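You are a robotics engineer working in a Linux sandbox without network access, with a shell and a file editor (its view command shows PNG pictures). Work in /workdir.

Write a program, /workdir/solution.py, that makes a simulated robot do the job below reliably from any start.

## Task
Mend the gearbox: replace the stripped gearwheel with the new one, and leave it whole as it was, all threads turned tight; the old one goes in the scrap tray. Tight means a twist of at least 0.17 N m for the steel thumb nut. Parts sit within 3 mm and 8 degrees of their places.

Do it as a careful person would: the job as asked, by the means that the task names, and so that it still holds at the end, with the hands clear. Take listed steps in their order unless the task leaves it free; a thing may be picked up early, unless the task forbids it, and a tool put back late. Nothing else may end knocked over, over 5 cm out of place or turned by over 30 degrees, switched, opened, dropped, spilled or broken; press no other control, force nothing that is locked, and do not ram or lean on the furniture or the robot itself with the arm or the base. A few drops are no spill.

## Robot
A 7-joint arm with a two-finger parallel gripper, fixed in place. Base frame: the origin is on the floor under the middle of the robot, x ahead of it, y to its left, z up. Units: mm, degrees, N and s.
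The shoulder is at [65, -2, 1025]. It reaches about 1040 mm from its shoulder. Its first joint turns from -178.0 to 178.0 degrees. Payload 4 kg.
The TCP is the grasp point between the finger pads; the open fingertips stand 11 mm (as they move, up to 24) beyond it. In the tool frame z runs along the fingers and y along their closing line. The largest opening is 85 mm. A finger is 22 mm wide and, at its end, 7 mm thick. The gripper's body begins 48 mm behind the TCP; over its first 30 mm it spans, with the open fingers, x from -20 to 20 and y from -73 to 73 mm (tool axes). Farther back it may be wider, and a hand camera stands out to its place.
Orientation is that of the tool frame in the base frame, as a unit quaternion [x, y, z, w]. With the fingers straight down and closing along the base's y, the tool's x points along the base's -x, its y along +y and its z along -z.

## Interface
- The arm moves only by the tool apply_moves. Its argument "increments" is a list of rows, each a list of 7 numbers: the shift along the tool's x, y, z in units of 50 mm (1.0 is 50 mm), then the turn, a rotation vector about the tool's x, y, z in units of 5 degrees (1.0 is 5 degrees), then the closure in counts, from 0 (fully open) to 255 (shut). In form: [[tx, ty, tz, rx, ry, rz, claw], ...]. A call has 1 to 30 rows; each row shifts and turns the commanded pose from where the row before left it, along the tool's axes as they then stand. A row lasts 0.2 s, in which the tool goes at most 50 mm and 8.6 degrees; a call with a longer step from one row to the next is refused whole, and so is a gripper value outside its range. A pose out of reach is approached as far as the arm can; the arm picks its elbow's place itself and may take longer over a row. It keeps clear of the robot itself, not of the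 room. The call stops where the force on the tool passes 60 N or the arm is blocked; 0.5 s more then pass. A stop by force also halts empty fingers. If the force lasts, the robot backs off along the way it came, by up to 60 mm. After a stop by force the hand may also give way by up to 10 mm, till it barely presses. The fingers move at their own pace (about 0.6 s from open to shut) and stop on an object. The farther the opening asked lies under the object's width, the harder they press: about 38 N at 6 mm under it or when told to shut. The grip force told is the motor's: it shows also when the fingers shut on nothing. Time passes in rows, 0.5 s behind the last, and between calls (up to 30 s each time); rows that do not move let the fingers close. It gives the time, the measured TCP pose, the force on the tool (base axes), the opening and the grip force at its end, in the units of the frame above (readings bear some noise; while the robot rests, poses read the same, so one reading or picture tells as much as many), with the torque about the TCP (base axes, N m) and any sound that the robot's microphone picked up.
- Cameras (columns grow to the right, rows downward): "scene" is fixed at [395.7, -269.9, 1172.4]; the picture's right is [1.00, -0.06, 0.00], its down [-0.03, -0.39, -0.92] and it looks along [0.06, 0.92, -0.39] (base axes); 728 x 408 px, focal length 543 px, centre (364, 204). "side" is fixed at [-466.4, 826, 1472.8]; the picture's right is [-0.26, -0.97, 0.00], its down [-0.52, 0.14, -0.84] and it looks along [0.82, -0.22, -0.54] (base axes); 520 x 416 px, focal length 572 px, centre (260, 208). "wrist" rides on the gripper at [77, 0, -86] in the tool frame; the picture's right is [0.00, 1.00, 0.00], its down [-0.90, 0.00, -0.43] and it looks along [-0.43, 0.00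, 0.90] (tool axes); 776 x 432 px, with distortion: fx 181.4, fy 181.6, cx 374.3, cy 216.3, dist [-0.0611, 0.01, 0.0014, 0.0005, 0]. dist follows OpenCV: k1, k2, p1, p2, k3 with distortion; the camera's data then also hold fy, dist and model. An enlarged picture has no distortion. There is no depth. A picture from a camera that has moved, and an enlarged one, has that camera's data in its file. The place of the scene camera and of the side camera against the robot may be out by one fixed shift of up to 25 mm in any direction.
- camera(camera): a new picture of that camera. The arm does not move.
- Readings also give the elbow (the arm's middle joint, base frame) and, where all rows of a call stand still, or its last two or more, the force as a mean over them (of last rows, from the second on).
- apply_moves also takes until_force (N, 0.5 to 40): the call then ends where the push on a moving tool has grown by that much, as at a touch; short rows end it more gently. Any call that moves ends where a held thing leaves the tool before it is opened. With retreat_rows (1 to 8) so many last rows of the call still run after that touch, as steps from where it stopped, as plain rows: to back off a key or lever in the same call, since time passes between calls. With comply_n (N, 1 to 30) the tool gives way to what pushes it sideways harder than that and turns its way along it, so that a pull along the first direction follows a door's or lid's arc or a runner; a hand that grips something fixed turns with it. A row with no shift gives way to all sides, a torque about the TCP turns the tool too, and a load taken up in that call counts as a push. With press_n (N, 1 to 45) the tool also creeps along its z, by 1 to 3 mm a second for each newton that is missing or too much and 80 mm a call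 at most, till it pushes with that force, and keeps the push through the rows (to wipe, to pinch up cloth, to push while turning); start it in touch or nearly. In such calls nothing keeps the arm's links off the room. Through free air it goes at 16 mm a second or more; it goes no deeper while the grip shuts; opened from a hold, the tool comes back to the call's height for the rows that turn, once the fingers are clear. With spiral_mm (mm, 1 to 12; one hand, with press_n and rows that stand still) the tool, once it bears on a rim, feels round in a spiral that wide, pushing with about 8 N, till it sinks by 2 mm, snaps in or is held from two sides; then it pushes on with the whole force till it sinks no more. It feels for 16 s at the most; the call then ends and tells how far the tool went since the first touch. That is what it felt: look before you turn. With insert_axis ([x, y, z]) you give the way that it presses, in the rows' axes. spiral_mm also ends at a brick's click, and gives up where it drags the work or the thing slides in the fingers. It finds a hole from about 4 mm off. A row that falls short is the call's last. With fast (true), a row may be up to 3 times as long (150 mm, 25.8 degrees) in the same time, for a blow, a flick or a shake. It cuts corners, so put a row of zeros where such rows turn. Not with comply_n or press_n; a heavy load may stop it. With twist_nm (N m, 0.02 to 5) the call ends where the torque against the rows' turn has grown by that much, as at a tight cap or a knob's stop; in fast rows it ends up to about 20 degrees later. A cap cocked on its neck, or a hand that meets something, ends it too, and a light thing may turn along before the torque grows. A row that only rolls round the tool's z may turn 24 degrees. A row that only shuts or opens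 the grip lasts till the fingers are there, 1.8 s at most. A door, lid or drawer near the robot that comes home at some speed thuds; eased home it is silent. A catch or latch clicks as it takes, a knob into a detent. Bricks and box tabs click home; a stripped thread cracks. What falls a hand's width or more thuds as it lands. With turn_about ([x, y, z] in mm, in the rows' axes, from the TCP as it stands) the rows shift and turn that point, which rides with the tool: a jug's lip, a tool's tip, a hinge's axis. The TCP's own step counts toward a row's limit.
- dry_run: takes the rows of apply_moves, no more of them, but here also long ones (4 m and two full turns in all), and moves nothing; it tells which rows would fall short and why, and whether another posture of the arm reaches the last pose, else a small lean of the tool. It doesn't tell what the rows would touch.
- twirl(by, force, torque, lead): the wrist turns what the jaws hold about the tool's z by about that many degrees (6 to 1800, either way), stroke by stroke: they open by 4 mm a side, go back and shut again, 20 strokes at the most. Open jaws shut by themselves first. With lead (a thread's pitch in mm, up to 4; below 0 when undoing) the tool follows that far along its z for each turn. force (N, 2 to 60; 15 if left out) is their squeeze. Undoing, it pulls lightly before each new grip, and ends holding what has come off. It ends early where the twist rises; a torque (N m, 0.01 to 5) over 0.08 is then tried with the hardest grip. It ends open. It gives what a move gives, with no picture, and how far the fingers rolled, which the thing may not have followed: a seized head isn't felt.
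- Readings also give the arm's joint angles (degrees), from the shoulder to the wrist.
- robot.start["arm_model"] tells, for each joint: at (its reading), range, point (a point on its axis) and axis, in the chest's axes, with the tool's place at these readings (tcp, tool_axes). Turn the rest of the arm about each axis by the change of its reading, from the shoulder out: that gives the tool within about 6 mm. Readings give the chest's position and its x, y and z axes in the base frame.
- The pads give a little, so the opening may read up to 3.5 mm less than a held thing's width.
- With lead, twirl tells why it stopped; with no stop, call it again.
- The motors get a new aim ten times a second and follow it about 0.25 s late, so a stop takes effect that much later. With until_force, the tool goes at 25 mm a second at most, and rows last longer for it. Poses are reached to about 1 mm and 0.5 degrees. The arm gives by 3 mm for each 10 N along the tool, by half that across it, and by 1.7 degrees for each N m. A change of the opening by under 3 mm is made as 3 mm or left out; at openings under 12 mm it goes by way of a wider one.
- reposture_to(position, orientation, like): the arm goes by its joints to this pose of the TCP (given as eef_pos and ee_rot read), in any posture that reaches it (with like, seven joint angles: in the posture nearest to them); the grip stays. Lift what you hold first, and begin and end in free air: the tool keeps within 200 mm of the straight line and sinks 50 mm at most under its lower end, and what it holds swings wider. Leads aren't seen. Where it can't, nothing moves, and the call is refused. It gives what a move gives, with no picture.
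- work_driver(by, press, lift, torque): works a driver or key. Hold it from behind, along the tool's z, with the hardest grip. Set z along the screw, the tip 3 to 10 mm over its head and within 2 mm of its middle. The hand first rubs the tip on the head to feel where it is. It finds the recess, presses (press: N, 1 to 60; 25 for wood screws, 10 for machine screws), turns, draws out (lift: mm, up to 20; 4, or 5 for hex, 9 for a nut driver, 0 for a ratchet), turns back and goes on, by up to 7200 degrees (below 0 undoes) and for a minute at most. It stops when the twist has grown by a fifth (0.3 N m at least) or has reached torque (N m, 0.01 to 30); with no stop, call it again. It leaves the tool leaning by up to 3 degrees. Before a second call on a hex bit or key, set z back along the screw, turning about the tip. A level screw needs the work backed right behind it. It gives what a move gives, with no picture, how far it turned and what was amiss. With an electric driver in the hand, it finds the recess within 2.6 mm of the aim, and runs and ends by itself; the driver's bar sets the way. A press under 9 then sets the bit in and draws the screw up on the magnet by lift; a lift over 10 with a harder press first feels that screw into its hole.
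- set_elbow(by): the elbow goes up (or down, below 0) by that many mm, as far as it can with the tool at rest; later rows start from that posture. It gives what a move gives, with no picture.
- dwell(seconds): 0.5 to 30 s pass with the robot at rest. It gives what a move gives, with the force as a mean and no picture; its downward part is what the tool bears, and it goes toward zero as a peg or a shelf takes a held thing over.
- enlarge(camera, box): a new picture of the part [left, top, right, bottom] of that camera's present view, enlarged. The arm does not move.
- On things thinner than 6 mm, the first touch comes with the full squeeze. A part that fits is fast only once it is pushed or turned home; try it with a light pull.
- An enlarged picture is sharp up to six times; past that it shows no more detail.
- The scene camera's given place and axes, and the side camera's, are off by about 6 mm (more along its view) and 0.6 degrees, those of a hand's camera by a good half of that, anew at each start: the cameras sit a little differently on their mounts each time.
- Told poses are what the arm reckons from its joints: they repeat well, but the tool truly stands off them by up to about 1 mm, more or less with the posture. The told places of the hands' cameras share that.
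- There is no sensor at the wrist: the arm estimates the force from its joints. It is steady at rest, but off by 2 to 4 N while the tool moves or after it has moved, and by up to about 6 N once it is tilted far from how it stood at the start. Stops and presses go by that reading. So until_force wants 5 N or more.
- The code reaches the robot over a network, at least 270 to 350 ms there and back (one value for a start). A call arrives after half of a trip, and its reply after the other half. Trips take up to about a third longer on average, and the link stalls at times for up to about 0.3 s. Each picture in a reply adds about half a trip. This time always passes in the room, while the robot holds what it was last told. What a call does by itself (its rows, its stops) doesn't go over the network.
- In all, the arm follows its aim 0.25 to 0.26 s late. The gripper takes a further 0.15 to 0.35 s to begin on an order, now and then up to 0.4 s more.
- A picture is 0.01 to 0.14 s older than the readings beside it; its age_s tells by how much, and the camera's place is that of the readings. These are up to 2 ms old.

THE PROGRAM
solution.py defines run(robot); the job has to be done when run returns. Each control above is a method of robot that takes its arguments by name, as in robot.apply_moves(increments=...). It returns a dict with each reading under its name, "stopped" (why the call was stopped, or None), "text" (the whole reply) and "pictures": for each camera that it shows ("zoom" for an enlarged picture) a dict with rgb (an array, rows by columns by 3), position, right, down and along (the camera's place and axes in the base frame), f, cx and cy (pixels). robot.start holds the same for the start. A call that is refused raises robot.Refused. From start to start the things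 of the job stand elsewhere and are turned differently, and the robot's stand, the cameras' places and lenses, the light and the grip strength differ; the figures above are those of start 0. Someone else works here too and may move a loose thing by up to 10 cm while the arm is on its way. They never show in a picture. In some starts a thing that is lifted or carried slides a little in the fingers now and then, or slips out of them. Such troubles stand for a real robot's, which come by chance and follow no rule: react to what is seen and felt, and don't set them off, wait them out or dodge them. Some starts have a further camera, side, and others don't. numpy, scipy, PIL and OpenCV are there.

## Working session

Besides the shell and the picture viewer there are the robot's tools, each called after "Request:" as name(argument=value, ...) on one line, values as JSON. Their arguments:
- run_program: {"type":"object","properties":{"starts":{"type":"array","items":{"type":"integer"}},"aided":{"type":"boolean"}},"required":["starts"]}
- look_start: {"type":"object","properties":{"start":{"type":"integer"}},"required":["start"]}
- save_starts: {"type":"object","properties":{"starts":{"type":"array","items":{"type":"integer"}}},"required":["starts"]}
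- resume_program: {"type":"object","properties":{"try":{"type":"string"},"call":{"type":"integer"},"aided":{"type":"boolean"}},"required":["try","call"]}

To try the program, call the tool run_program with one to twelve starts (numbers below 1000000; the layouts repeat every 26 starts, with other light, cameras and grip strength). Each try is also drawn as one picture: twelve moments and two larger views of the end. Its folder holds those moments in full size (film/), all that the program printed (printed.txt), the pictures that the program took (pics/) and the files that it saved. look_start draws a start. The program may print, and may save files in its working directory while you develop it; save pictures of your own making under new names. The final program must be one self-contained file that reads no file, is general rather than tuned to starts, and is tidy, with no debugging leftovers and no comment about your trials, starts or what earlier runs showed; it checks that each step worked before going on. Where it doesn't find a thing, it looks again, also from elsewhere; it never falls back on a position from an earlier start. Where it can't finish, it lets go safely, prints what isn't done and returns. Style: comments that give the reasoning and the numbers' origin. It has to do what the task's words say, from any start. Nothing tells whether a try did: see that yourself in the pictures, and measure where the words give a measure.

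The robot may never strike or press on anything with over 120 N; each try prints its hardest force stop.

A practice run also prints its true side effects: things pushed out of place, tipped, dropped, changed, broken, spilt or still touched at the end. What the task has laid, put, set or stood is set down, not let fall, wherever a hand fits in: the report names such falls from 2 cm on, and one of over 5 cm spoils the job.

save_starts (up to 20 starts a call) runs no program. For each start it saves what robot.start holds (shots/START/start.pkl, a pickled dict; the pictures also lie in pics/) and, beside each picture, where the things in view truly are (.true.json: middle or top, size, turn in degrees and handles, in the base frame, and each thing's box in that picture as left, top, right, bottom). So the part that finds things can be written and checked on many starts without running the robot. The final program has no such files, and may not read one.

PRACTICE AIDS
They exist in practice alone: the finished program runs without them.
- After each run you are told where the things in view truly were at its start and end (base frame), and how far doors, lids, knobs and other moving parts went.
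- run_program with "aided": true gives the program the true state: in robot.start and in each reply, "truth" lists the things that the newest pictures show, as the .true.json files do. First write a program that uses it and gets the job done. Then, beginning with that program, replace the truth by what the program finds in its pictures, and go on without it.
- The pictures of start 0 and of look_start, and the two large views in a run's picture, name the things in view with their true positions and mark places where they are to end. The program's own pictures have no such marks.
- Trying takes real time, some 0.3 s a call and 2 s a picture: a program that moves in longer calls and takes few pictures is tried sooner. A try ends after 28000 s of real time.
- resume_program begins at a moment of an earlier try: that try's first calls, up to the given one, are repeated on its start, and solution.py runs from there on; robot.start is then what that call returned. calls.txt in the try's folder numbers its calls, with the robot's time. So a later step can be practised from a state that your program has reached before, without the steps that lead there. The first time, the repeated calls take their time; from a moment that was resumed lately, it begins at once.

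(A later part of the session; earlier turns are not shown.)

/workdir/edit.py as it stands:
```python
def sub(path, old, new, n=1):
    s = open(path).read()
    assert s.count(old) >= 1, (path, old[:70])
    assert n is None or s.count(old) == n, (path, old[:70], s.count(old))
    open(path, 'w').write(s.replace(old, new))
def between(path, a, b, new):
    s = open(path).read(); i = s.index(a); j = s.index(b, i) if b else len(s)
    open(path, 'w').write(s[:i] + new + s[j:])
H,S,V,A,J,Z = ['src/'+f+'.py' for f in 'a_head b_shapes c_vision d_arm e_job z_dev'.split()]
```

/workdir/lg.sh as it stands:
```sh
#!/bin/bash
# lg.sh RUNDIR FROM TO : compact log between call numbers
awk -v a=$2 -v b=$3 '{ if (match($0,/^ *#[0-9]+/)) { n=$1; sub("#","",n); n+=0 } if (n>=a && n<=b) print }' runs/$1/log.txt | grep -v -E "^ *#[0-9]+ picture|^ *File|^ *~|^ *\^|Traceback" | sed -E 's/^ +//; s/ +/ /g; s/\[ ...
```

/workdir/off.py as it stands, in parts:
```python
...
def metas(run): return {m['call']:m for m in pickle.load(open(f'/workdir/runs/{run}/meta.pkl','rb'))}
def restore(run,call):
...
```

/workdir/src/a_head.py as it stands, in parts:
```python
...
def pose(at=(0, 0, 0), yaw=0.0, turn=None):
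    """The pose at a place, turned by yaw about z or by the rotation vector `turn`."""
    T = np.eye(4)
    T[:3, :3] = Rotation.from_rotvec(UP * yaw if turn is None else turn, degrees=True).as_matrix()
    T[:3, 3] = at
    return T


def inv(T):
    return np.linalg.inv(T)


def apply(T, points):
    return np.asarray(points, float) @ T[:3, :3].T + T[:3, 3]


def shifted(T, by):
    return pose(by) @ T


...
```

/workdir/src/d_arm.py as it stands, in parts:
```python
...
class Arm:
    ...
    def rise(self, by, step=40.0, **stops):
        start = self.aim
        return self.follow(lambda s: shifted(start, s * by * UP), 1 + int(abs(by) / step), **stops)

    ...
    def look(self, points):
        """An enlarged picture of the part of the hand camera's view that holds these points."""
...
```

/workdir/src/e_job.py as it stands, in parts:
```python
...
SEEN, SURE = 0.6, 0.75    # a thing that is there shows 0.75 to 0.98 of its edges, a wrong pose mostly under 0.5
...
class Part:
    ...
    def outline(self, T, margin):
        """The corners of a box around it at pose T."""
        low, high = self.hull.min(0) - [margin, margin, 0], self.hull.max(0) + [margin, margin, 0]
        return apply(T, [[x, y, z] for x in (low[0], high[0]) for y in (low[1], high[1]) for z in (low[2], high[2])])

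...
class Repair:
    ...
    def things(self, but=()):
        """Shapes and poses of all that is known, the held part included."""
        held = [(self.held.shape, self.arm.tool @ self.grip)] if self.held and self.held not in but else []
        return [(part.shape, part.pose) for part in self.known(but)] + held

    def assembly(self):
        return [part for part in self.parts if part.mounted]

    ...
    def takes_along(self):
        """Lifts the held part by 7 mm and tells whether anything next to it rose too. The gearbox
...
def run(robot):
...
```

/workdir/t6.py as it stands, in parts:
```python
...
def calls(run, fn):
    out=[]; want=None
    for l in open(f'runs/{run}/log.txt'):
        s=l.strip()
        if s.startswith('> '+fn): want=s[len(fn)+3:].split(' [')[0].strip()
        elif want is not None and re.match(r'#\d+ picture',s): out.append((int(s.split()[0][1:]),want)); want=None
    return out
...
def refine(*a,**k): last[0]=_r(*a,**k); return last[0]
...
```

```bash
cd /workdir
python3 - <<'E'
exec(open('edit.py').read())
between(J, "    def takes_along(self):", "    def check_grip", '''    def takes_along(self):
        """Lifts the held part by 7 mm and tells whether anything next to it rose too. The gearbox
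        is too light for that to show as a force."""
        arm, before, place = self.arm, self.arm.tool, self.held.pose[:3, 3]
        arm.rise(7, 2.5)
        view = arm.look(self.held.outline(self.held.pose, 30))
        lift = (arm.tool - before)[:3, 3]
        for other in self.assembly():
            others = self.things(but=[other])
            stayed = refine(view, other.body, other.pose, [0.3, 0.3, 0, 0, 0, 1], others, 1.0)
            rose = refine(view, other.body, shifted(other.pose, lift), [0.3, 0.3, 0.3, 1, 1, 1], others, 1.2)
            height = apply(rose.pose @ inv(other.pose), place)[2] - place[2]
            if rose.count > 40 and height > 3 and rose.score > max(stayed.score + 0.15, SEEN):
                return True
        return False

''')
E
cat > t7.py <<'E'
exec(open('/workdir/t6.py').read().split("_s,_r=")[0])
def one(run):
    M=metas(run); o=[]
    for c,_ in calls(run,'takes_along'):
        j,v,m=restore(run,c); b=M[max(k for k in M if k<c)]; lift=(m['tool']-b['tool'])[:3,3]; place=j.held.pose[:3,3]; best=(-9,'')
        for other in j.assembly():
            others=j.things(but=[other])
            st=refine(v,other.body,other.pose,[.3,.3,0,0,0,1],others,1.0); ro=refine(v,other.body,shifted(other.pose,lift),[.3,.3,.3,1,1,1],others,1.2)
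            h=apply(ro.pose@inv(other.pose),place)[2]-place[2]
            if ro.count>40 and h>3: best=max(best,(ro.score-max(st.score,.45),f'{other.name[:5]} {st.score:.2f}/{ro.score:.2f}'))
        z=lambda T:{(t['name'],round(t['centre'][0]/15)):t['centre'][2] for t in T or [] if 'centre' in t}
        o.append(f"{j.held.name[:3]} {lift[2]:.1f} {best[0]:.2f}"+(f' [{c} {best[1]}]' if best[0]>0 else ''))
    return run[4:]+': '+' | '.join(o)
from multiprocessing import Pool
for r in Pool(2).map(one,sys.argv[1:]): print(r)
E
OMP_NUM_THREADS=1 python3 t7.py $(ls runs | grep 016); grep -n -m1 -A8 "> pick spacer" runs/016_start13/log.txt | grep -o -E "#[0-9]+ .{0,40}"
```

```text
start1: cra 7.3 -0.33 | thu 7.0 -0.38 | thu 6.5 -0.40 | bri 6.4 -0.23 | spa 7.2 -0.61 | out 6.9 -0.51 | str 7.3 -0.36 | thu 2.6 -9.00
start10: cra 6.8 -0.33 | thu 6.1 -0.27 | thu 6.9 -0.52 | bri 6.8 -0.19 | spa 6.5 0.43 [195 strip 0.33/0.88] | spa 7.2 -0.51 | out 6.7 -0.17 | str 6.6 -0.29
start11: cra 6.0 -0.31 | thu 6.4 -0.26 | thu 5.8 -0.16 | bri 7.2 -0.13 | spa 6.9 -0.31 | out 6.7 -0.56 | str 5.8 -0.49
start12: cra 6.1 -0.45 | thu 6.5 -0.36 | thu 7.4 -0.22 | bri 7.0 -0.18 | spa 7.2 -0.38 | out 6.7 -0.51 | str 6.3 -0.53
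start13: cra 7.1 -0.31 | thu 6.7 -0.25 | thu 6.6 -0.62 | bri 6.4 -0.21 | spa 6.3 0.42 [194 strip 0.37/0.87] | spa 6.6 0.06 [207 strip 0.31/0.51] | spa 6.1 0.05 [220 strip 0.36/0.50] | spa 7.0 0.12 [234 strip 0.36/0.57] | spa 6.9 -0.56 | out 6.6 -0.51 | str 6.5 -0.47
start14: cra 7.4 -0.45 | thu 6.9 -0.15 | thu 7.3 -0.53 | bri 7.4 -0.16 | spa 7.0 -0.26 | out 6.4 -0.55 | str 7.0 -0.50
start19: cra 6.8 -0.32 | thu 6.3 -0.30 | thu 6.8 -0.57 | bri 6.9 -0.19 | spa 7.2 -0.51 | out 7.0 -0.52 | str 6.7 -0.48
start2: cra 7.0 -0.32 | thu 6.1 -0.32 | thu 7.0 -0.29 | bri 7.0 -0.15 | spa 6.4 -0.62 | out 6.5 -0.51 | str 6.5 -0.46 | thu 7.4 -0.32 | thu 3.4 -0.09
start4: cra 7.2 -0.31 | thu 6.6 -0.25 | thu 6.3 -0.30 | bri 6.7 -0.25 | spa 7.0 -0.58 | out 6.8 -0.48 | str 6.6 -0.45 | thu 0.4 -9.00 | thu 6.4 -0.34
start6: cra 5.6 -0.45 | thu 6.6 -0.26 | thu 7.0 -0.57 | bri 7.0 -0.27 | spa 6.8 -0.54 | out 7.3 -0.47 | str 6.7 -0.53
start7: cra 6.6 -0.29 | thu 6.2 -0.34 | thu 5.8 -0.42 | bri 7.2 -0.15 | spa 7.1 -0.49 | out 6.3 -0.49 | str 6.9 -0.54 | thu 1.6 -9.00
start8: cra 6.8 -0.45 | thu 7.1 -0.36 | thu 7.1 -0.51 | bri 6.8 -0.36
#189 t473.7 n1 d[ 0.38  0.41 -0.23] r-0.1  po
#190 t476.4 n9 d[-0.    0.08 40.95] r0.1 {'un
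#191 t477.8 n1 d[0. 0. 0.] r0.0  pos [528.9, 
#192 picture
```

```bash
cd /workdir && ./lg.sh 016_start13 189 250 150 | grep -E "^(TRUE (strip|shaft)|!!|#.* w 1[56])" | sed -E 's/ Tz.*w/ w/; s/ j7.*//' | head -40; sed -i 's/\[.3,.3,.3,1,1,1\],others,1.2/[1,1,1,1,1,1],others,1.5/' t7.py;  OMP_NUM_THREADS=1 python3 t7.py $(ls runs | grep 016) | grep -o -E "\[[^]]*\]|-0\.0[0-9]" | paste -sd' '
```

```text
#191 t477.8 n1 d[0. 0. 0.] r0.0 pos [528.9, 331.1, 798.9] F [-0.2, 1.2, 1.8] w 16.1 28.2
#193 t480.5 n3 d[ 0.01 0. -7. ] r0.0 pos [528.7, 330.8, 805.5] F [0.2, -2.0, 1.8] w 16.1 28.3
TRUE shaft spacer (529.0, 331.0, 784.0) -45.0 0 [779.0, 790.0]
TRUE stripped gearwheel (530.0, 333.0, 769.0) -45.0 2 [757.0, 780.0]
#195 t482.9 n5 d[-0.01 -0. 6.35] r0.0 uf6 pos [528.8, 331.6, 799.0] F [0.4, 0.3, 2.1] w 16.1 29.0
!! Mishap it does not come off by itself
TRUE stripped gearwheel (530.0, 333.0, 762.0) -45.0 0 [752.0, 773.0]
#204 t496.4 n1 d[ 0. -0. 0.] r0.0 pos [528.8, 331.0, 799.6] F [1.1, -0.1, 3.0] w 16.1 45.6
#206 t498.4 n3 d[ 0.01 0. -7. ] r0.0 pos [528.6, 330.8, 806.0] F [1.5, -0.6, 1.0] w 16.1 46.0
TRUE shaft spacer (529.0, 331.0, 785.0) -45.0 0 [779.0, 790.0]
TRUE stripped gearwheel (530.0, 333.0, 769.0) -45.0 0 [758.0, 779.0]
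#208 t500.8 n5 d[-0.01 -0.01 6.38] r0.0 uf6 pos [528.6, 331.0, 799.5] F [0.4, 1.6, 3.5] w 16.1 45.9
!! Mishap it does not come off by itself
#217 t514.3 n1 d[0. 0. 0.] r0.0 pos [528.6, 331.8, 799.9] F [1.5, 1.0, 1.6] w 16.1 45.7
TRUE shaft spacer (529.0, 331.0, 778.0) -47.0 1 [773.0, 784.0]
TRUE stripped gearwheel (531.0, 333.0, 762.0) -47.0 1 [752.0, 773.0]
#219 t516.3 n3 d[-0. -0.01 -7. ] r-0.0 pos [528.4, 331.3, 806.0] F [-0.2, 1.6, 1.4] w 16.1 45.5
TRUE shaft spacer (529.0, 331.0, 784.0) -47.0 1 [779.0, 790.0]
TRUE stripped gearwheel (530.0, 332.0, 769.0) -47.0 1 [758.0, 780.0]
#221 t518.6 n8 d[ -0.01 -0.03 -36.81] r0.0 uf12 pos [526.9, 330.7, 814.9] F [-3.1, -0.9, 0.7] w 5: force
#222 t520.5 n11 d[ 0.01 0.02 15.04] r-0.0 uf6 pos [526.9, 330.8, 812.4] F [-2.8, -0.7, -1.1] w 5: force
!! Mishap it does not come off by itself
TRUE shaft spacer (527.0, 330.0, 778.0) -46.0 2 [773.0, 784.0]
TRUE stripped gearwheel (529.0, 332.0, 762.0) -45.0 0 [752.0, 773.0]
#231 t533.6 n1 d[-0. -0. 0.] r-0.0 pos [527.8, 330.1, 798.5] F [0.8, -1.4, 2.4] w 16.1 45.7
TRUE shaft spacer (527.0, 330.0, 778.0) -45.0 1 [773.0, 784.0]
TRUE stripped gearwheel (529.0, 332.0, 762.0) -45.0 1 [752.0, 773.0]
#233 t535.5 n3 d[-0.01 -0. -7. ] r0.0 pos [527.7, 329.9, 805.3] F [-0.4, -0.3, 2.3] w 16.1 45.7
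TRUE shaft spacer (528.0, 330.0, 785.0) -45.0 1 [780.0, 791.0]
TRUE stripped gearwheel (529.0, 332.0, 769.0) -45.0 2 [757.0, 781.0]
#235 t537.9 n5 d[0.01 0.01 6.32] r-0.0 uf6 pos [527.9, 330.0, 799.5] F [0.5, 0.5, 3.2] w 16.1 45.6
!! Mishap it does not come off by itself
TRUE shaft spacer (527.0, 330.0, 778.0) -45.0 0 [773.0, 783.0]
TRUE stripped gearwheel (528.0, 332.0, 762.0) -45.0 0 [752.0, 773.0]
#244 t551.2 n1 d[-0. 0. 0.] r0.0 pos [527.0, 330.5, 798.1] F [0.5, 0.0, 3.3] w 16.1 46.2
#246 t553.1 n3 d[-0. -0.01 -7. ] r0.0 pos [526.8, 330.4, 804.8] F [-0.5, 0.7, 3.1] w 16.1 45.4
TRUE shaft spacer (527.0, 330.0, 785.0) -45.0 0 [780.0, 790.0]
#248 t556.2 n8 d[ -0.02 -0.04 -35.82] r-0.0 uf12 pos [526.9, 330.1, 841.7] F [0.2, -0.8, 2.8] w 16.1 46.5
#249 t558.0 n5 d[ 91.62 -88.31 0.17] r-0.1 pos [399.8, 331.3, 840.7] F [-0.1, -0.4, 3.2] w 16.1 46.2
#250 t561.6 n14 d[ 0.44 0.29 66.17] r-0.0 uf10 pos [399.7, 331.7, 774.7] F [0.0, -0.8, 2.9] w 16.1 45.8
[176 drive 0.56/0.57] [176 drive 0.59/0.60] [195 strip 0.33/0.89] -0.06 -0.07 -0.09 [194 strip 0.37/0.91] [207 strip 0.31/0.87] [220 strip 0.36/0.49] [234 strip 0.36/0.87] -0.00 -0.08 -0.02 -0.08 [176 drive 0.63/0.70] -0.06 -0.09
```

```bash
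cd /workdir && ls && wc -l src/* && cat src/a_head.py src/b_shapes.py
```

```text
__pycache__
build.sh
corr.pkl
dev.py
devlib.py
dims.py
edit.py
exp.py
exph.py
last.sh
lg.sh
mont.py
nuts.py
off.py
pics
rect.py
runs
shots
show_true.py
sim_smoke.py
slips.py
solution.py
src
src_012
start0
stats.py
t1.py
t2.py
t3.py
t4.py
t5.py
t6.py
t7.py
tight.py
x_probe.py
   92 src/a_head.py
  213 src/b_shapes.py
  247 src/c_vision.py
  166 src/d_arm.py
  632 src/e_job.py
   79 src/z_dev.py
 1429 total
"""Mend the winder gearbox: swap the stripped gearwheel for the new one.

The leaflet's steps 9 to 4 are undone (crank wheel, two thumb nuts, bridge, spacer,
output gear, gearwheel), the stripped wheel is laid in the scrap tray, and the steps are
done again with the new wheel.

Everything is found by fitting edge models of the parts to pictures of the hand camera.
The gearbox stands loose on the table and any part may be moved or may slip, so a thing is
looked for right before it is touched, and each step is checked before the next begins.

Units: mm, degrees, N, N m. A pose is a 4 x 4 matrix, in the base frame unless said otherwise.
"""
from collections import namedtuple
from functools import partial

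import cv2
import numpy as np
from scipy.optimize import least_squares
from scipy.spatial.transform import Rotation

UP = np.array([0.0, 0.0, 1.0])


# ----------------------------------------------------------------------------- poses

def pose(at=(0, 0, 0), yaw=0.0, turn=None):
    """The pose at a place, turned by yaw about z or by the rotation vector `turn`."""
    T = np.eye(4)
    T[:3, :3] = Rotation.from_rotvec(UP * yaw if turn is None else turn, degrees=True).as_matrix()
    T[:3, 3] = at
    return T


def inv(T):
    return np.linalg.inv(T)


def apply(T, points):
    return np.asarray(points, float) @ T[:3, :3].T + T[:3, 3]


def shifted(T, by):
    return pose(by) @ T


def placed(T, at):
    """The same orientation at another place."""
    return shifted(T, np.asarray(at, float) - T[:3, 3])


def at_height(T, z):
    return shifted(T, UP * (z - T[2, 3]))


def turned(T, turn, about):
    """T after a turn by a rotation vector (base axes) about a point."""
    return pose(about, turn=turn) @ pose(-np.asarray(about, float)) @ T


def turn_of(T):
    return Rotation.from_matrix(T[:3, :3]).as_rotvec(degrees=True)


def yaw_of(T):
    return float(np.degrees(np.arctan2(T[1, 0], T[0, 0])))


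def tilt_of(T):
    return float(np.degrees(np.arccos(np.clip(T[2, 2], -1, 1))))


def gap(A, B):
    """How far two poses differ, a degree counting as a millimetre."""
    return float(np.hypot(norm(A[:3, 3] - B[:3, 3]), norm(turn_of(inv(A) @ B))))


def wrap(angle, period=360.0):
    return (angle + period / 2) % period - period / 2


def heading(angle):
    return np.array([np.cos(np.radians(angle)), np.sin(np.radians(angle)), 0.0])


def norm(v):
    return np.linalg.norm(v, axis=-1)


def unit(v):
    return v / np.maximum(norm(v), 1e-9)[..., None]


# ----------------------------------------------------------------------------- shapes

def ring(radius, corners=48, at=(0, 0), phase=0.0):
    angle = np.radians(phase + np.arange(corners) * 360 / corners)
    return np.c_[np.cos(angle), np.sin(angle)] * radius + at


def oblong(x0, x1, y0, y1):
    return np.array([[x0, y0], [x1, y0], [x1, y1], [x0, y1]], float)


class Shape:
    """A rigid thing as edges to match in pictures and upright solids that hide edges.

    The origin is the middle of its foot. `period` is the turn about z that leaves it looking
    the same (0 for a round thing)."""

    def __init__(self, period=360.0):
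        self.period = period
        self.lines = []      # (points, tangents, facing: seen only from above 1, from below -1, or 0)
        self.solids = []     # (convex outline, bottom, top)
        self.drums = []      # (middle, radius, bottom, top): their flanks depend on the view

    def outline(self, corners, z, spacing=1.0, closed=True, facing=0):
        corners = np.vstack([corners, corners[:1]]) if closed else np.asarray(corners)
        sides = np.diff(corners, axis=0)
        ends = np.r_[0, np.cumsum(norm(sides))]
        count = max(int(ends[-1] / spacing), 2)
        along = (np.arange(count) + 0.5) * ends[-1] / count
        i = np.searchsorted(ends, along) - 1
        points = corners[i] + unit(sides[i]) * (along - ends[i])[:, None]
        self.lines.append((np.c_[points, np.full(count, z)], np.c_[unit(sides[i]), np.zeros(count)], facing))

    def prism(self, corners, bottom, top, spacing=1.0):
        self.solids.append((corners, bottom, top))
        self.outline(corners, top, spacing)
        self.outline(corners, bottom, 2 * spacing)
        self.lines += [upright_line(corner, bottom, top) for corner in corners]

    def drum(self, radius, bottom, top, at=(0, 0), chamfer=0.0):
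        self.solids.append((ring(radius, 16, at), bottom, top - chamfer))
        self.drums.append((np.array(at, float), radius, bottom, top - chamfer))
        self.outline(ring(radius - chamfer, at=at), top, min(1.0, radius / 8))
        self.outline(ring(radius, at=at), bottom, 2.0)
        if chamfer:
            self.outline(ring(radius, at=at), top - chamfer)

    def wheel(self, teeth, bottom, top, phase, missing=()):
        """Spur teeth of module 2.5. Above and below, each ends in a roof 1.5 mm high, of which
        the ridge and the eaves show."""
        root, pitch = 1.25 * teeth - 3.125, 360 / teeth
        self.solids.append((ring(root, 24), bottom, top))
        self.solids.append((ring(root + 2.5, 24), bottom + 2, top - 2))
        gap = root * np.array([heading(a)[:2] for a in np.linspace(115 / root, pitch - 115 / root, 3)])
        radii = root + np.array([0.3, 3.1, 5.1])
        ridge = np.c_[radii, [0.85, 0.75, 0.35]]
        eaves = np.c_[radii, [1.85 if teeth > 12 else 1.45, 1.45, 0.6]]
        for k in range(teeth):
            axes = pose(yaw=phase + k * pitch)[:2, :2].T
            for z, facing in ((bottom, -1), (top, 1)):
                self.outline(gap @ axes, z, closed=False, facing=facing)
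                for side in (() if k in missing else (1, -1)):
                    self.outline(ridge * [1, side] @ axes, z, 1.5, False, facing)
                    self.outline(eaves * [1, side] @ axes, z - 1.5 * facing, 1.5, False, facing)

    def edges(self, eye):
        """Points and tangents of all edges, for a camera at `eye` in the shape's frame."""
        lines = [line for line in self.lines if line[2] * eye[2] >= 0]
        for middle, radius, bottom, top in self.drums:
            way = eye[:2] - middle
            if norm(way) > 2 * radius + 0.1 * abs(eye[2]):
                aim = np.degrees(np.arctan2(way[1], way[0]))
                half = np.degrees(np.arccos(radius / norm(way)))
                lines += [upright_line(middle + radius * heading(aim + s * half)[:2], bottom, top)
                          for s in (1, -1)]
        return np.vstack([line[0] for line in lines]), np.vstack([line[1] for line in lines])

    def hides(self, points, eye):
        """Which points (shape's frame) lie behind a solid. The solids are taken 0.25 mm small,
        so that they do not hide their own rims."""
        hidden = np.zeros(len(points), bool)
        for corners, bottom, top in self.solids:
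            side = unit(np.roll(corners, -1, 0) - corners)
            normals = np.vstack([np.c_[side[:, 1], -side[:, 0], np.zeros(len(side))], UP, -UP])
            offsets = np.r_[(normals[:-2, :2] * corners).sum(1), top, -bottom] - 0.25
            a, b = points @ normals.T - offsets, eye @ normals.T - offsets
            cross = a / np.where(np.abs(a - b) < 1e-9, 1e-9, a - b)
            enter = np.where((a > 0) & (b <= 0), cross, 0).max(1)
            leave = np.where((a <= 0) & (b > 0), cross, 1).min(1)
            hidden |= (enter < leave) & ~((a > 0) & (b > 0)).any(1)
        return hidden

    def hull(self):
        """Points that span the thing."""
        return np.vstack([line[0] for line in self.lines])


def upright_line(xy, bottom, top):
    z = np.arange(bottom + 1.0, top - 0.5, 1.5)
    return np.c_[np.tile(xy, (len(z), 1)), z], np.tile(UP, (len(z), 1)), 0


# The sizes below are the parts' own, measured in enlarged pictures. The gearbox's frame has x
# from the crank to the output gear. The shafts stand (24 + 10) * 2.5 / 2 mm apart.
SHAFTS, STUDS = 42.5, 95.0


def base_shape():
    s = Shape()
    s.solids.append((oblong(-110, 110, -45, 45), 0, 8.8))
    s.outline(oblong(-109.8, 109.8, -44.8, 44.8), 8.8, 2.0)
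    s.outline(ring(5, at=(-SHAFTS, -30)), 10.3, 0.6)                  # the red dot
    for x in (-STUDS, STUDS):
        s.prism(ring(7.0, 6, (x, 0), 30), 10, 44)
        s.drum(3, 44, 58, (x, 0), chamfer=1.0)
    for x, top in ((0, 51), (SHAFTS, 47)):
        s.drum(4, 12, top, (x, 0), chamfer=1.2)
    s.drum(8, 12, 22, (SHAFTS, 0))                                    # the spacer that stays
    return s


def pinion_shape():
    s = Shape(180)
    s.wheel(10, 0, 9, 0)
    s.drum(8, 9, 40)
    s.prism(ring(5.8, 6, phase=30), 40, 50.5, 0.7)
    s.outline(ring(4.4, 6, phase=30), 52, 0.5)
    return s


def gearwheel_shape(missing=()):
    s = Shape(360 if missing else 180)
    s.wheel(24, 0, 9, 7.5, missing)
    s.wheel(10, 9, 20, 0)
    s.drum(7.2, 20, 21)
    for z in (0, 21):
        s.outline(ring(4.3), z, 0.5)
    return s


def output_shape():
    s = Shape(15)
    s.wheel(24, 0, 9, 7.5)
    s.drum(8, 9, 32)
    for z in (0, 32):
        s.outline(ring(4.3), z, 0.5)
    return s


def spacer_shape():
    s = Shape(0)
    s.drum(8, 0, 10)
    for z in (0, 10):
        s.outline(ring(5.3), z)                                       # where the bore's chamfer begins
    return s


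def bridge_shape():
    s = Shape(180)
    s.prism(oblong(-108, 108, -19, 19), 0, 5, 2.0)
    for y in (-19, 15.5):
        s.prism(oblong(-30, 30, y, y + 3.5), 5, 11.6, 2.0)
    for x, radius in ((-STUDS, 3.8), (-SHAFTS, 8.8), (0, 4.8), (SHAFTS, 8.8), (STUDS, 3.8)):
        for z in (0, 5):
            s.outline(ring(radius, at=(x, 0)), z)
    return s


def nut_shape():
    s = Shape(30)
    s.drum(7, 0, 4)
    s.prism(ring(12, 12), 4, 14, 0.7)
    for z in (0, 14):
        s.outline(ring(3.2, 12), z, 0.7)
    return s


def crank_shape():
    s = Shape()
    s.prism(ring(11, 6, phase=30), 0, 14)
    s.drum(23, 14, 23, chamfer=1.0)
    s.drum(5, 23, 41, (0, -15), chamfer=1.2)
    return s


def tray_shape():
    s = Shape(180)
    s.solids += [(oblong(*wall), 0, 28) for wall in
                 ((-65, 65, -55, -52), (-65, 65, 52, 55), (-65, -62, -55, 55), (62, 65, -55, 55))]
    for inset in (0.3, 2.7):
        x, y = 65 - inset, 55 - inset
        for side in ([[-55, -y], [55, -y]], [[-55, y], [55, y]], [[-x, -45], [-x, 45]], [[x, -45], [x, 45]]):
            s.outline(np.array(side), 28, 3.0, closed=False)
    return s


def fingertip(opening):
    """How far the fingertips stand beyond the TCP (found by touching a top at these openings)."""
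    return float(np.interp(opening, [0, 25, 45, 65, 85], [24.0, 24.0, 22.0, 18.0, 11.0]))


def hand_shape(opening):
    """Blocks around the gripper in the tool's frame; they only serve to hide edges."""
    s, half, tip = Shape(), opening / 2, fingertip(opening)
    for x, y0, y1, z0, z1 in ((12, half - 0.6, half + 9, tip - 40, tip + 1),
                              (12, half + 5, half + 19, tip - 40, tip - 3),
                              (16, half + 5, half + 34, tip - 60, tip - 28),
                              (21, min(half, 22) - 5, half + 36, -90, tip - 43)):
        s.solids += [(oblong(-x, x, y0, y1), z0, z1), (oblong(-x, x, -y1, -y0), z0, z1)]
    s.solids.append((oblong(-38, 23, -73, 73), -140, -50))
    return s
```

```bash
cd /workdir && cat src/c_vision.py src/d_arm.py
```

```text
# ----------------------------------------------------------------------------- vision

Fit = namedtuple("Fit", "pose score count")   # score: the share of the visible edges that are there


class View:
    """A picture without distortion and the pose of its camera (x right, y down, z ahead)."""

    def __init__(self, picture, correction=np.eye(4)):
        self.told = np.eye(4)
        axes = np.array([picture["right"], picture["down"], picture["along"]], float).T
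        self.told[:3, :3] = Rotation.from_matrix(axes).as_matrix()
        self.told[:3, 3] = picture["position"]
        self.camera = self.told @ correction
        self.f = float(picture["f"])
        self.centre = np.array([picture["cx"], picture["cy"]]) - 0.5   # pixels count from their middles
        self.rgb = np.ascontiguousarray(picture["rgb"], np.uint8)
        self.size = np.array(self.rgb.shape[1::-1])
        self.lab = cv2.GaussianBlur(cv2.cvtColor(self.rgb.astype(np.float32) / 255, cv2.COLOR_RGB2Lab), (0, 0), 0.8)
        self.blockers = []     # (shape, pose) of what is known to stand in this picture's way

    @property
    def eye(self):
        return self.camera[:3, 3]

    def project(self, points):
        local = (points - self.eye) @ self.camera[:3, :3]
        return self.centre + self.f * local[..., :2] / np.maximum(local[..., 2:], 1.0)

    def rays(self, pixels):
        flat = (np.asarray(pixels, float) - self.centre) / self.f
        return np.concatenate([flat, np.ones_like(flat[..., :1])], -1) @ self.camera[:3, :3].T

    def on_level(self, pixels, z):
        rays = self.rays(pixels)
        return self.eye + rays * (z - self.eye[2]) / np.minimum(rays[..., 2:], -1e-3)

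    def inside(self, pixels, margin=3):
        return ((pixels >= margin) & (pixels < self.size - 1 - margin)).all(-1)

    def sample(self, image, pixels):
        return cv2.remap(image, pixels.astype(np.float32), None, cv2.INTER_LINEAR, borderMode=cv2.BORDER_REPLICATE)

    def pixel_size(self, point):
        return max(float((point - self.eye) @ self.camera[:3, 2]), 30.0) / self.f

    def open_to(self, points, things=()):
        """Which points lie in the picture and behind nothing that is known."""
        seen = self.inside(self.project(points))
        for shape, T in [*things, *self.blockers]:
            back = inv(T)
            seen[seen] = ~shape.hides(apply(back, points[seen]), apply(back, self.eye))
        return seen


def visible_edges(view, body, T, others=()):
    """Edge points and tangents, in the body's frame, of a body (shapes with their poses in it) at T."""
    points, tangents = [], []
    for shape, inner in body:
        p, t = shape.edges(apply(inv(T @ inner), view.eye))
        points.append(apply(inner, p))
        tangents.append(t @ inner[:3, :3].T)
    points, tangents = np.vstack(points), np.vstack(tangents)
    world = apply(T, points)
    seen = view.open_to(world, [(shape, T @ inner) for shape, inner in body] + list(others))
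    seen &= norm(np.cross(unit(world - view.eye), tangents @ T[:3, :3].T)) > 0.25   # not seen end on
    return points[seen], tangents[seen]


def match_edges(view, points, tangents, reach):
    """Looks across each edge, `reach` pixels either way, for a step of colour.

    Returns the normals of the planes through the eye and the steps, how many pixels off they
    lie, and where one was found."""
    pixels = view.project(points)
    along = unit(view.project(points + 0.1 * tangents) - pixels)
    across = np.c_[-along[:, 1], along[:, 0]]
    steps = np.arange(-int(reach) - 3, int(reach) + 4)
    line = pixels[:, None] + steps[None, :, None] * across[:, None]
    colour = sum(view.sample(view.lab, line + k * along[:, None]) for k in (-1.5, 0, 1.5)) / 3
    slope = norm(colour[:, 2:] - colour[:, :-2]) / 2
    left, middle, right = slope[:, :-2], slope[:, 1:-1], slope[:, 2:]
    steps = steps[2:-2]
    peak = (middle >= left) & (middle > right) & (middle > 0.9)       # grain stays under this
    merit = peak * np.sqrt(middle) * np.exp(-0.5 * (steps / (0.6 * reach + 0.3)) ** 2)
    rows, best = np.arange(len(points)), merit.argmax(1)
    a, b, c = left[rows, best], middle[rows, best], right[rows, best]
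    off = steps[best] + np.clip(0.5 * (a - c) / np.minimum(a - 2 * b + c, -1e-6), -0.5, 0.5)
    hit = pixels + off[:, None] * across
    return unit(np.cross(view.rays(hit), view.rays(hit + along))), off, merit[rows, best] > 0


def refine(view, body, T, slack, others=(), reach=2.0, axes=np.eye(3)):
    """Moves a body from T till its edges lie on the picture's.

    slack: how far T may be out along and about the three `axes` (mm and degrees; 0 holds it).
    reach: how far from its edge a step of colour is looked for at first (mm)."""
    points, tangents = visible_edges(view, body, T, others)
    if len(points) < 20:
        return Fit(T, 0.0, len(points))
    pivot = apply(T, [0, 0, points[:, 2].mean()])
    size = view.pixel_size(apply(T, points.mean(0)))
    fine = max(0.3 / size, 1.2)
    basis = np.kron(np.eye(2), axes) * slack
    moved, now = np.zeros(6), T
    for pixels in np.r_[np.geomspace(max(reach / size, fine), fine, 6), fine, fine]:
        world = apply(now, points)
        planes, off, found = match_edges(view, world, tangents @ now[:3, :3].T, pixels)
        error = ((world - view.eye) * planes).sum(1)
        slopes = np.c_[planes, np.radians(np.cross(world - pivot, planes))] @ basis
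        step = np.zeros(6)
        for _ in range(4):   # least squares, reweighted against stray matches; 0.5 mm noise a point
            weight = found / (1 + ((error + slopes @ step) / (0.4 * pixels * size)) ** 2) ** 2 / 0.5 ** 2
            step = -np.linalg.solve(slopes.T @ (slopes * weight[:, None]) + np.eye(6),
                                    slopes.T @ (weight * error) + moved)
        moved += step
        twist = basis @ moved
        now = shifted(turned(T, twist[3:], pivot), twist[:3])
    return Fit(now, float(np.mean(found & (np.abs(off) < fine))), len(points))


def edge_maps(view, blur):
    """For eight directions, how surely an edge runs that way near each pixel of a picture shrunk
    to about `blur` of its pixels a pixel. Returns the maps and the shrink factor."""
    shrink = min(1.0, 1.5 / blur)
    lab = cv2.resize(view.lab, None, fx=shrink, fy=shrink, interpolation=cv2.INTER_AREA)
    gx, gy = cv2.Sobel(lab, -1, 1, 0) / 8, cv2.Sobel(lab, -1, 0, 1) / 8
    xx, yy, xy = (gx * gx).sum(2), (gy * gy).sum(2), (gx * gy).sum(2)
    strength = (xx + yy) / (xx + yy + 2.0 ** 2)
    normal = 0.5 * np.arctan2(2 * xy, xx - yy)
    maps = [cv2.GaussianBlur(strength * (np.sin(normal - k * np.pi / 8) ** 6 - 0.2), (0, 0), 0.8) for k in range(8)]
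    return np.pad(np.array(maps), ((0, 0), (1, 1), (1, 1))), shrink


def search(view, body, guesses, span, slack, others=(), keep=4, axes=np.eye(3)):
    """Slides each guessed pose over the level, `span` mm either way, and refines the best few."""
    size = view.pixel_size(guesses[0][:3, 3])
    stride = max(span / 20, 0.7, 1.2 * size)
    maps, shrink = edge_maps(view, stride / size)
    line = np.arange(-int(span / stride), int(span / stride) + 1) * stride
    grid = np.array([[x, y, 0] for x in line for y in line])
    ranked = []
    for T in guesses:
        points, tangents = visible_edges(view, body, T, others)
        if len(points) < 20:
            continue
        pick = np.random.default_rng(0).permutation(len(points))[:300]
        world = apply(T, points[pick])
        way = view.project(world + 0.1 * tangents[pick] @ T[:3, :3].T) - view.project(world)
        which = np.round(np.arctan2(way[:, 1], way[:, 0]) * 8 / np.pi).astype(int) % 8
        cells = np.floor((view.project(world + grid[:, None]) + 0.5) * shrink).astype(int) + 1
        cells = np.clip(cells, 0, np.array(maps.shape[:0:-1]) - 1)
        merit = maps[which, cells[..., 1], cells[..., 0]].mean(1)
        ranked.append((merit.max(), shifted(T, grid[merit.argmax()])))
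    ranked.sort(key=lambda entry: -entry[0])
    fits = [refine(view, body, T, slack, others, 1.5 * stride, axes) for _, T in ranked[:keep]]
    return max(fits, key=lambda fit: fit.score, default=Fit(guesses[0], 0.0, 0))


def solve_mount(views, body, fits, table):
    """The hand camera's true pose in its told one, from views of a body that stands on the table.

    Only the right correction lets the views from all sides agree on where the body is."""
    matches = []
    for view, fit in zip(views, fits):
        points, tangents = visible_edges(view, body, fit.pose)
        planes, _, found = match_edges(view, apply(fit.pose, points), tangents @ fit.pose[:3, :3].T, 1.5)
        matches.append((view.told, points[found], planes[found] @ view.camera[:3, :3]))

    def errors(x):
        correction, T = pose(x[:3], turn=x[3:6]), pose((x[6], x[7], table), x[8])
        return np.concatenate([(apply(inv(told @ correction) @ T, points) * planes).sum(1)
                               for told, points, planes in matches])

    x = least_squares(errors, np.r_[np.zeros(6), fits[0].pose[:2, 3], yaw_of(fits[0].pose)], loss="soft_l1").x
    return pose(x[:3], turn=x[3:6]), pose((x[6], x[7], table), x[8]), float(np.median(np.abs(errors(x))))


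# Hue range (OpenCV's 0 to 180, may wrap) and least saturation. Colour only says where to look;
# the edges decide.
BLUE, GREEN = (102, 122, 95), (45, 90, 70)


def colour_mask(rgb, colour):
    hsv = cv2.cvtColor(cv2.GaussianBlur(rgb, (0, 0), 0.7), cv2.COLOR_RGB2HSV).astype(int)
    low, high, saturation = colour
    return ((hsv[..., 0] - low) % 180 <= high - low) & (hsv[..., 1] >= saturation) & (hsv[..., 2] >= 25)


def patches(mask, join):
    """The pixels (column, row) of each patch of a mask, the largest first; gaps of `join` are bridged."""
    count, labels = cv2.connectedComponents(cv2.dilate(mask.astype(np.uint8), np.ones((join, join), np.uint8)))
    labels = labels * mask
    sizes = np.bincount(labels.ravel(), minlength=count)
    return [np.argwhere(labels == k)[:, ::-1].astype(float) for k in np.argsort(-sizes)[:30] if k and sizes[k] >= 12]


def lens_of(picture):
    """A picture's camera matrix and distortion, as OpenCV takes them."""
    matrix = [[picture["f"], 0, picture["cx"]], [0, picture.get("fy", picture["f"]), picture["cy"]], [0, 0, 1]]
    return np.array(matrix, float), np.array(picture.get("dist", np.zeros(5)), float)


def bridge_sightings(picture):
    """Rays to blue patches with green beside them, as (eye, direction, area at unit distance)."""
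    view, (lens, bend) = View(picture), lens_of(picture)
    near_green = cv2.dilate(colour_mask(view.rgb, GREEN).astype(np.uint8), np.ones((9, 9), np.uint8))
    sightings = []
    for pixels in patches(colour_mask(view.rgb, BLUE), 7)[:8]:
        if near_green[pixels[:, 1].astype(int), pixels[:, 0].astype(int)].any():
            ray = view.rays(cv2.undistortPoints(pixels.mean(0)[None, None], lens, bend, P=lens).ravel())
            sightings.append((view.eye, unit(ray), len(pixels) / view.f ** 2 / norm(ray) ** 3))
    return sightings


def crossings(sightings):
    """Places where two rays meet on something of about the bridge's size, the likeliest first."""
    found = []
    for i, (eye, ray, area) in enumerate(sightings):
        for eye2, ray2, area2 in sightings[:i]:
            if norm(eye - eye2) > 100 and abs(ray @ ray2) < 0.98:
                far, far2 = np.linalg.lstsq(np.c_[ray, -ray2], eye2 - eye, rcond=None)[0]
                a, b = eye + far * ray, eye2 + far2 * ray2
                shown = sorted([area * far ** 2, area2 * far2 ** 2])     # its top has 8200 mm2
                if min(far, far2) > 150 and norm(a - b) < 60 and shown[0] > 300 and shown[1] < 10000:
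                    found.append((shown[0], (a + b) / 2))
    places = []
    for _, place in sorted(found, key=lambda entry: -entry[0]):
        if all(norm(place - other) > 80 for other in places):
            places.append(place)
    return places


def clutter(view, table):
    """Which pixels do not show bare bench: the largest field without sharp edges or strong
    departures from the picture's usual colour. Marks under 15 mm are stains in the wood."""
    logs = np.log(cv2.GaussianBlur(view.rgb.astype(np.float32), (0, 0), 1.0) + 8)
    tone = np.dstack([logs[..., 0] - logs[..., 1], logs[..., 2] - logs[..., 1], logs[..., 1]])
    usual = (np.abs(tone - np.median(tone, (0, 1))) < [0.25, 0.25, 0.9]).all(2)      # shadows stay within this
    slope = np.hypot(norm(cv2.Sobel(view.lab, -1, 1, 0)), norm(cv2.Sobel(view.lab, -1, 0, 1))) / 8
    _, labels = cv2.connectedComponents((usual & (slope < 2.2)).astype(np.uint8), connectivity=4)
    covered = labels != 1 + np.bincount(labels.ravel(), minlength=2)[1:].argmax()
    stain = int(15 / view.pixel_size(view.on_level(view.size / 2, table))) | 1
    disc = cv2.getStructuringElement(cv2.MORPH_ELLIPSE, (stain, stain))
    return cv2.morphologyEx(covered.astype(np.uint8), cv2.MORPH_OPEN, disc).astype(bool)


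# ----------------------------------------------------------------------------- arm

class Mishap(Exception):
    """A step went wrong in a way that looking again and repeating it may mend."""


class Unfinished(Exception):
    """The job cannot go on."""


def hand_pose(at, side):
    """Fingers straight down, with the camera towards the heading `side`."""
    return pose(at, side) @ pose(turn=(180, 0, 0))


CAMERA_MOUNT = pose((76.8, 0, -86.1), turn=(0, -25.5, 0)) @ pose(yaw=90)    # as told, in the tool's frame


class Arm:
    """Moves in the base frame and pictures of the hand camera.

    The tool's readings scatter by a third of a millimetre and stand about 1 mm off the camera's
    told places, which are steadier. So all poses here are reckoned from the camera's."""

    def __init__(self, robot):
        self.robot, self.reading = robot, robot.start
        self.wide = robot.start["pictures"]["wrist"]
        self.correction = np.eye(4)           # the hand camera's true pose in its told one
        self.offsets = []
        self.reckon_from(View(self.wide))
        self.aim = self.tool                  # the commanded pose, from which the rows count
        self.opening = min(self.width, 85.0)
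        self.least_width = 0.0                # fingers that close farther have lost what they held
        chest = pose(robot.start["chest position"])
        chest[:3, :3] = np.transpose(robot.start["chest axes"])
        model = robot.start["arm_model"]
        joints = apply(chest, model["point"])
        self.shoulder = np.r_[joints[0, :2], joints[1, 2]]
        self.span = norm(joints[3] - joints[1]) + norm(joints[5] - joints[3]) - 10    # just short of stretched
        self.hand_length = norm(apply(chest, model["tcp"]) - joints[5])

    def reckon_from(self, view):
        self.tool = view.told @ inv(CAMERA_MOUNT)
        self.offsets.append(self.tool[:3, 3] - self.reading["eef_pos"])

    @property
    def width(self):
        return float(self.reading["gripper_width"])

    def azimuth(self, point):
        return float(np.degrees(np.arctan2(*(point - self.shoulder)[1::-1])))

    def wind(self, T):
        """About what the last joint reads at this pose: 0 with the camera away from the shoulder."""
        return wrap(yaw_of(T) - self.azimuth(T[:3, 3]))

    def reaches(self, T):
        return norm(apply(T, [0, 0, -self.hand_length]) - self.shoulder) < self.span

    def within_reach(self, T):
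        """T, drawn in towards the shoulder as far as it has to be."""
        while not self.reaches(T):
            T = shifted(T, -5 * heading(self.azimuth(T[:3, 3])))
        return T

    def follow(self, path, count, **stops):
        """Goes along path(0 to 1) in `count` rows. Tells whether one of the stops asked for ended it."""
        poses = [path(k / count) for k in range(count + 1)]
        steps = [inv(a) @ b for a, b in zip(poses, poses[1:])]
        rows = [np.r_[step[:3, 3] / 50, turn_of(step) / 5, 255 * (1 - self.opening / 85)].tolist() for step in steps]
        for first in range(0, count, 30):
            self.reading = self.robot.apply_moves(increments=rows[first:first + 30], **stops)
            self.tool = pose(self.reading["eef_pos"] + np.mean(self.offsets, 0),
                             turn=Rotation.from_quat(self.reading["ee_rot"]).as_rotvec(degrees=True))
            stopped, aim = self.reading["stopped"], poses[min(first + 30, count)]
            if stopped:                       # the aim stays on the path, as far as the tool got
                aim = min(map(path, np.linspace(0, 1, 100 * count + 1)), key=lambda T: gap(T, self.tool))
            # The commanded pose is not told. Leaning it towards each reading keeps errors from adding up.
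            astray, error = gap(aim, self.tool) > 12, inv(aim) @ self.tool    # a touch alone holds it back by 7 mm
            self.aim = self.tool if astray else aim @ pose(0.3 * error[:3, 3], turn=0.3 * turn_of(error))
            if self.width < self.least_width:
                self.least_width = 0.0
                raise Mishap("it slipped out of the fingers")
            if astray or (stopped and not stops):
                raise Mishap(f"the arm did not get there ({stopped or 'out of reach'})")
            if stopped:
                return True
        return False

    def move(self, target, step=40.0, **stops):
        """Goes straight to a pose, `step` mm a row, rolling the way that the last joint allows."""
        start = self.aim
        way = target[:3, 3] - start[:3, 3]
        roll = self.wind(target) - self.wind(start) + wrap(self.azimuth(target[:3, 3]) - self.azimuth(start[:3, 3]))
        lean, end_lean = (turn_of(T @ inv(hand_pose(T[:3, 3], yaw_of(T)))) for T in (start, target))

        def path(s):
            return (pose(start[:3, 3] + s * way, turn=lean + s * (end_lean - lean))
                    @ hand_pose((0, 0, 0), yaw_of(start) + s * roll))

        return self.follow(path, 1 + int(max(norm(way) / step, (abs(roll) + norm(end_lean - lean)) / 8.4)), **stops)

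    def rise(self, by, step=40.0, **stops):
        start = self.aim
        return self.follow(lambda s: shifted(start, s * by * UP), 1 + int(abs(by) / step), **stops)

    def roll(self, angle, step=23.9, **stops):
        """Turns about the fingers' axis, anticlockwise as seen from above."""
        start = self.aim
        return self.follow(lambda s: start @ pose(yaw=-s * angle), 1 + int(abs(angle) / step), **stops)

    def nudge(self):
        """Turns clockwise by 2 degrees, and tells the torque against that."""
        self.roll(-2)
        return self.reading["ft_torque"][2]

    def jaws(self, opening):
        self.opening, self.least_width = float(np.clip(opening, 0, 85)), 0.0
        self.rise(0)

    def grasp(self, width):
        """Shuts on a thing of this width with the full squeeze, which comes 6 mm under it."""
        self.jaws(width - 7)
        if abs(self.width - width) > 3.5:
            raise Mishap(f"the fingers stand {self.width:.0f} mm apart, not {width:.0f}")
        self.least_width = width - 5

    def lower(self, target):
        """Goes to a pose where there should be nothing to meet, and stops if there is. The force
        reading wanders by up to 4 N on the way."""
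        if self.move(target, 5.0, until_force=10):
            raise Mishap("something is in the way")

    def feel_down(self, to):
        """Sinks at 7 mm a second till it touches, or to the height `to`. Tells whether it touched."""
        return self.rise(to - self.aim[2, 3], 1.5, until_force=6)

    def rub(self, radius, turn):
        """From a touch, pushes with about 4 N while it circles and rocks about the upright, and ends
        where it began. The radius stays small, because the loose gearbox is dragged along once the
        part has dropped in."""
        start = shifted(self.aim, -1.2 * UP)
        self.move(start)

        def path(s):
            swell = np.sin(np.pi * s)
            return shifted(turned(start, turn * np.sin(2 * np.pi * s) * UP, start[:3, 3]),
                           radius * swell * heading(1080 * s))

        self.follow(path, 24)

    def look(self, points):
        """An enlarged picture of the part of the hand camera's view that holds these points."""
        local = apply(inv(self.tool @ CAMERA_MOUNT @ self.correction), points)
        flat = np.clip(local / np.maximum(local[:, 2:], 1.0), [-3, -3, 1], [3, 3, 1])
        pixels = cv2.projectPoints(flat, np.zeros(3), np.zeros(3), *lens_of(self.wide))[0][:, 0]
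        size = np.array(self.wide["rgb"].shape[1::-1])
        low = np.clip(pixels.min(0), 0, size - 40)
        high = np.clip(pixels.max(0), low + 40, size)
        reply = self.robot.enlarge(camera="wrist", box=[int(x) for x in (*low, *high)])
        view = View(reply["pictures"]["zoom"], self.correction)
        self.reckon_from(view)
        view.blockers = [(hand_shape(self.width), self.tool)]
        return view
```

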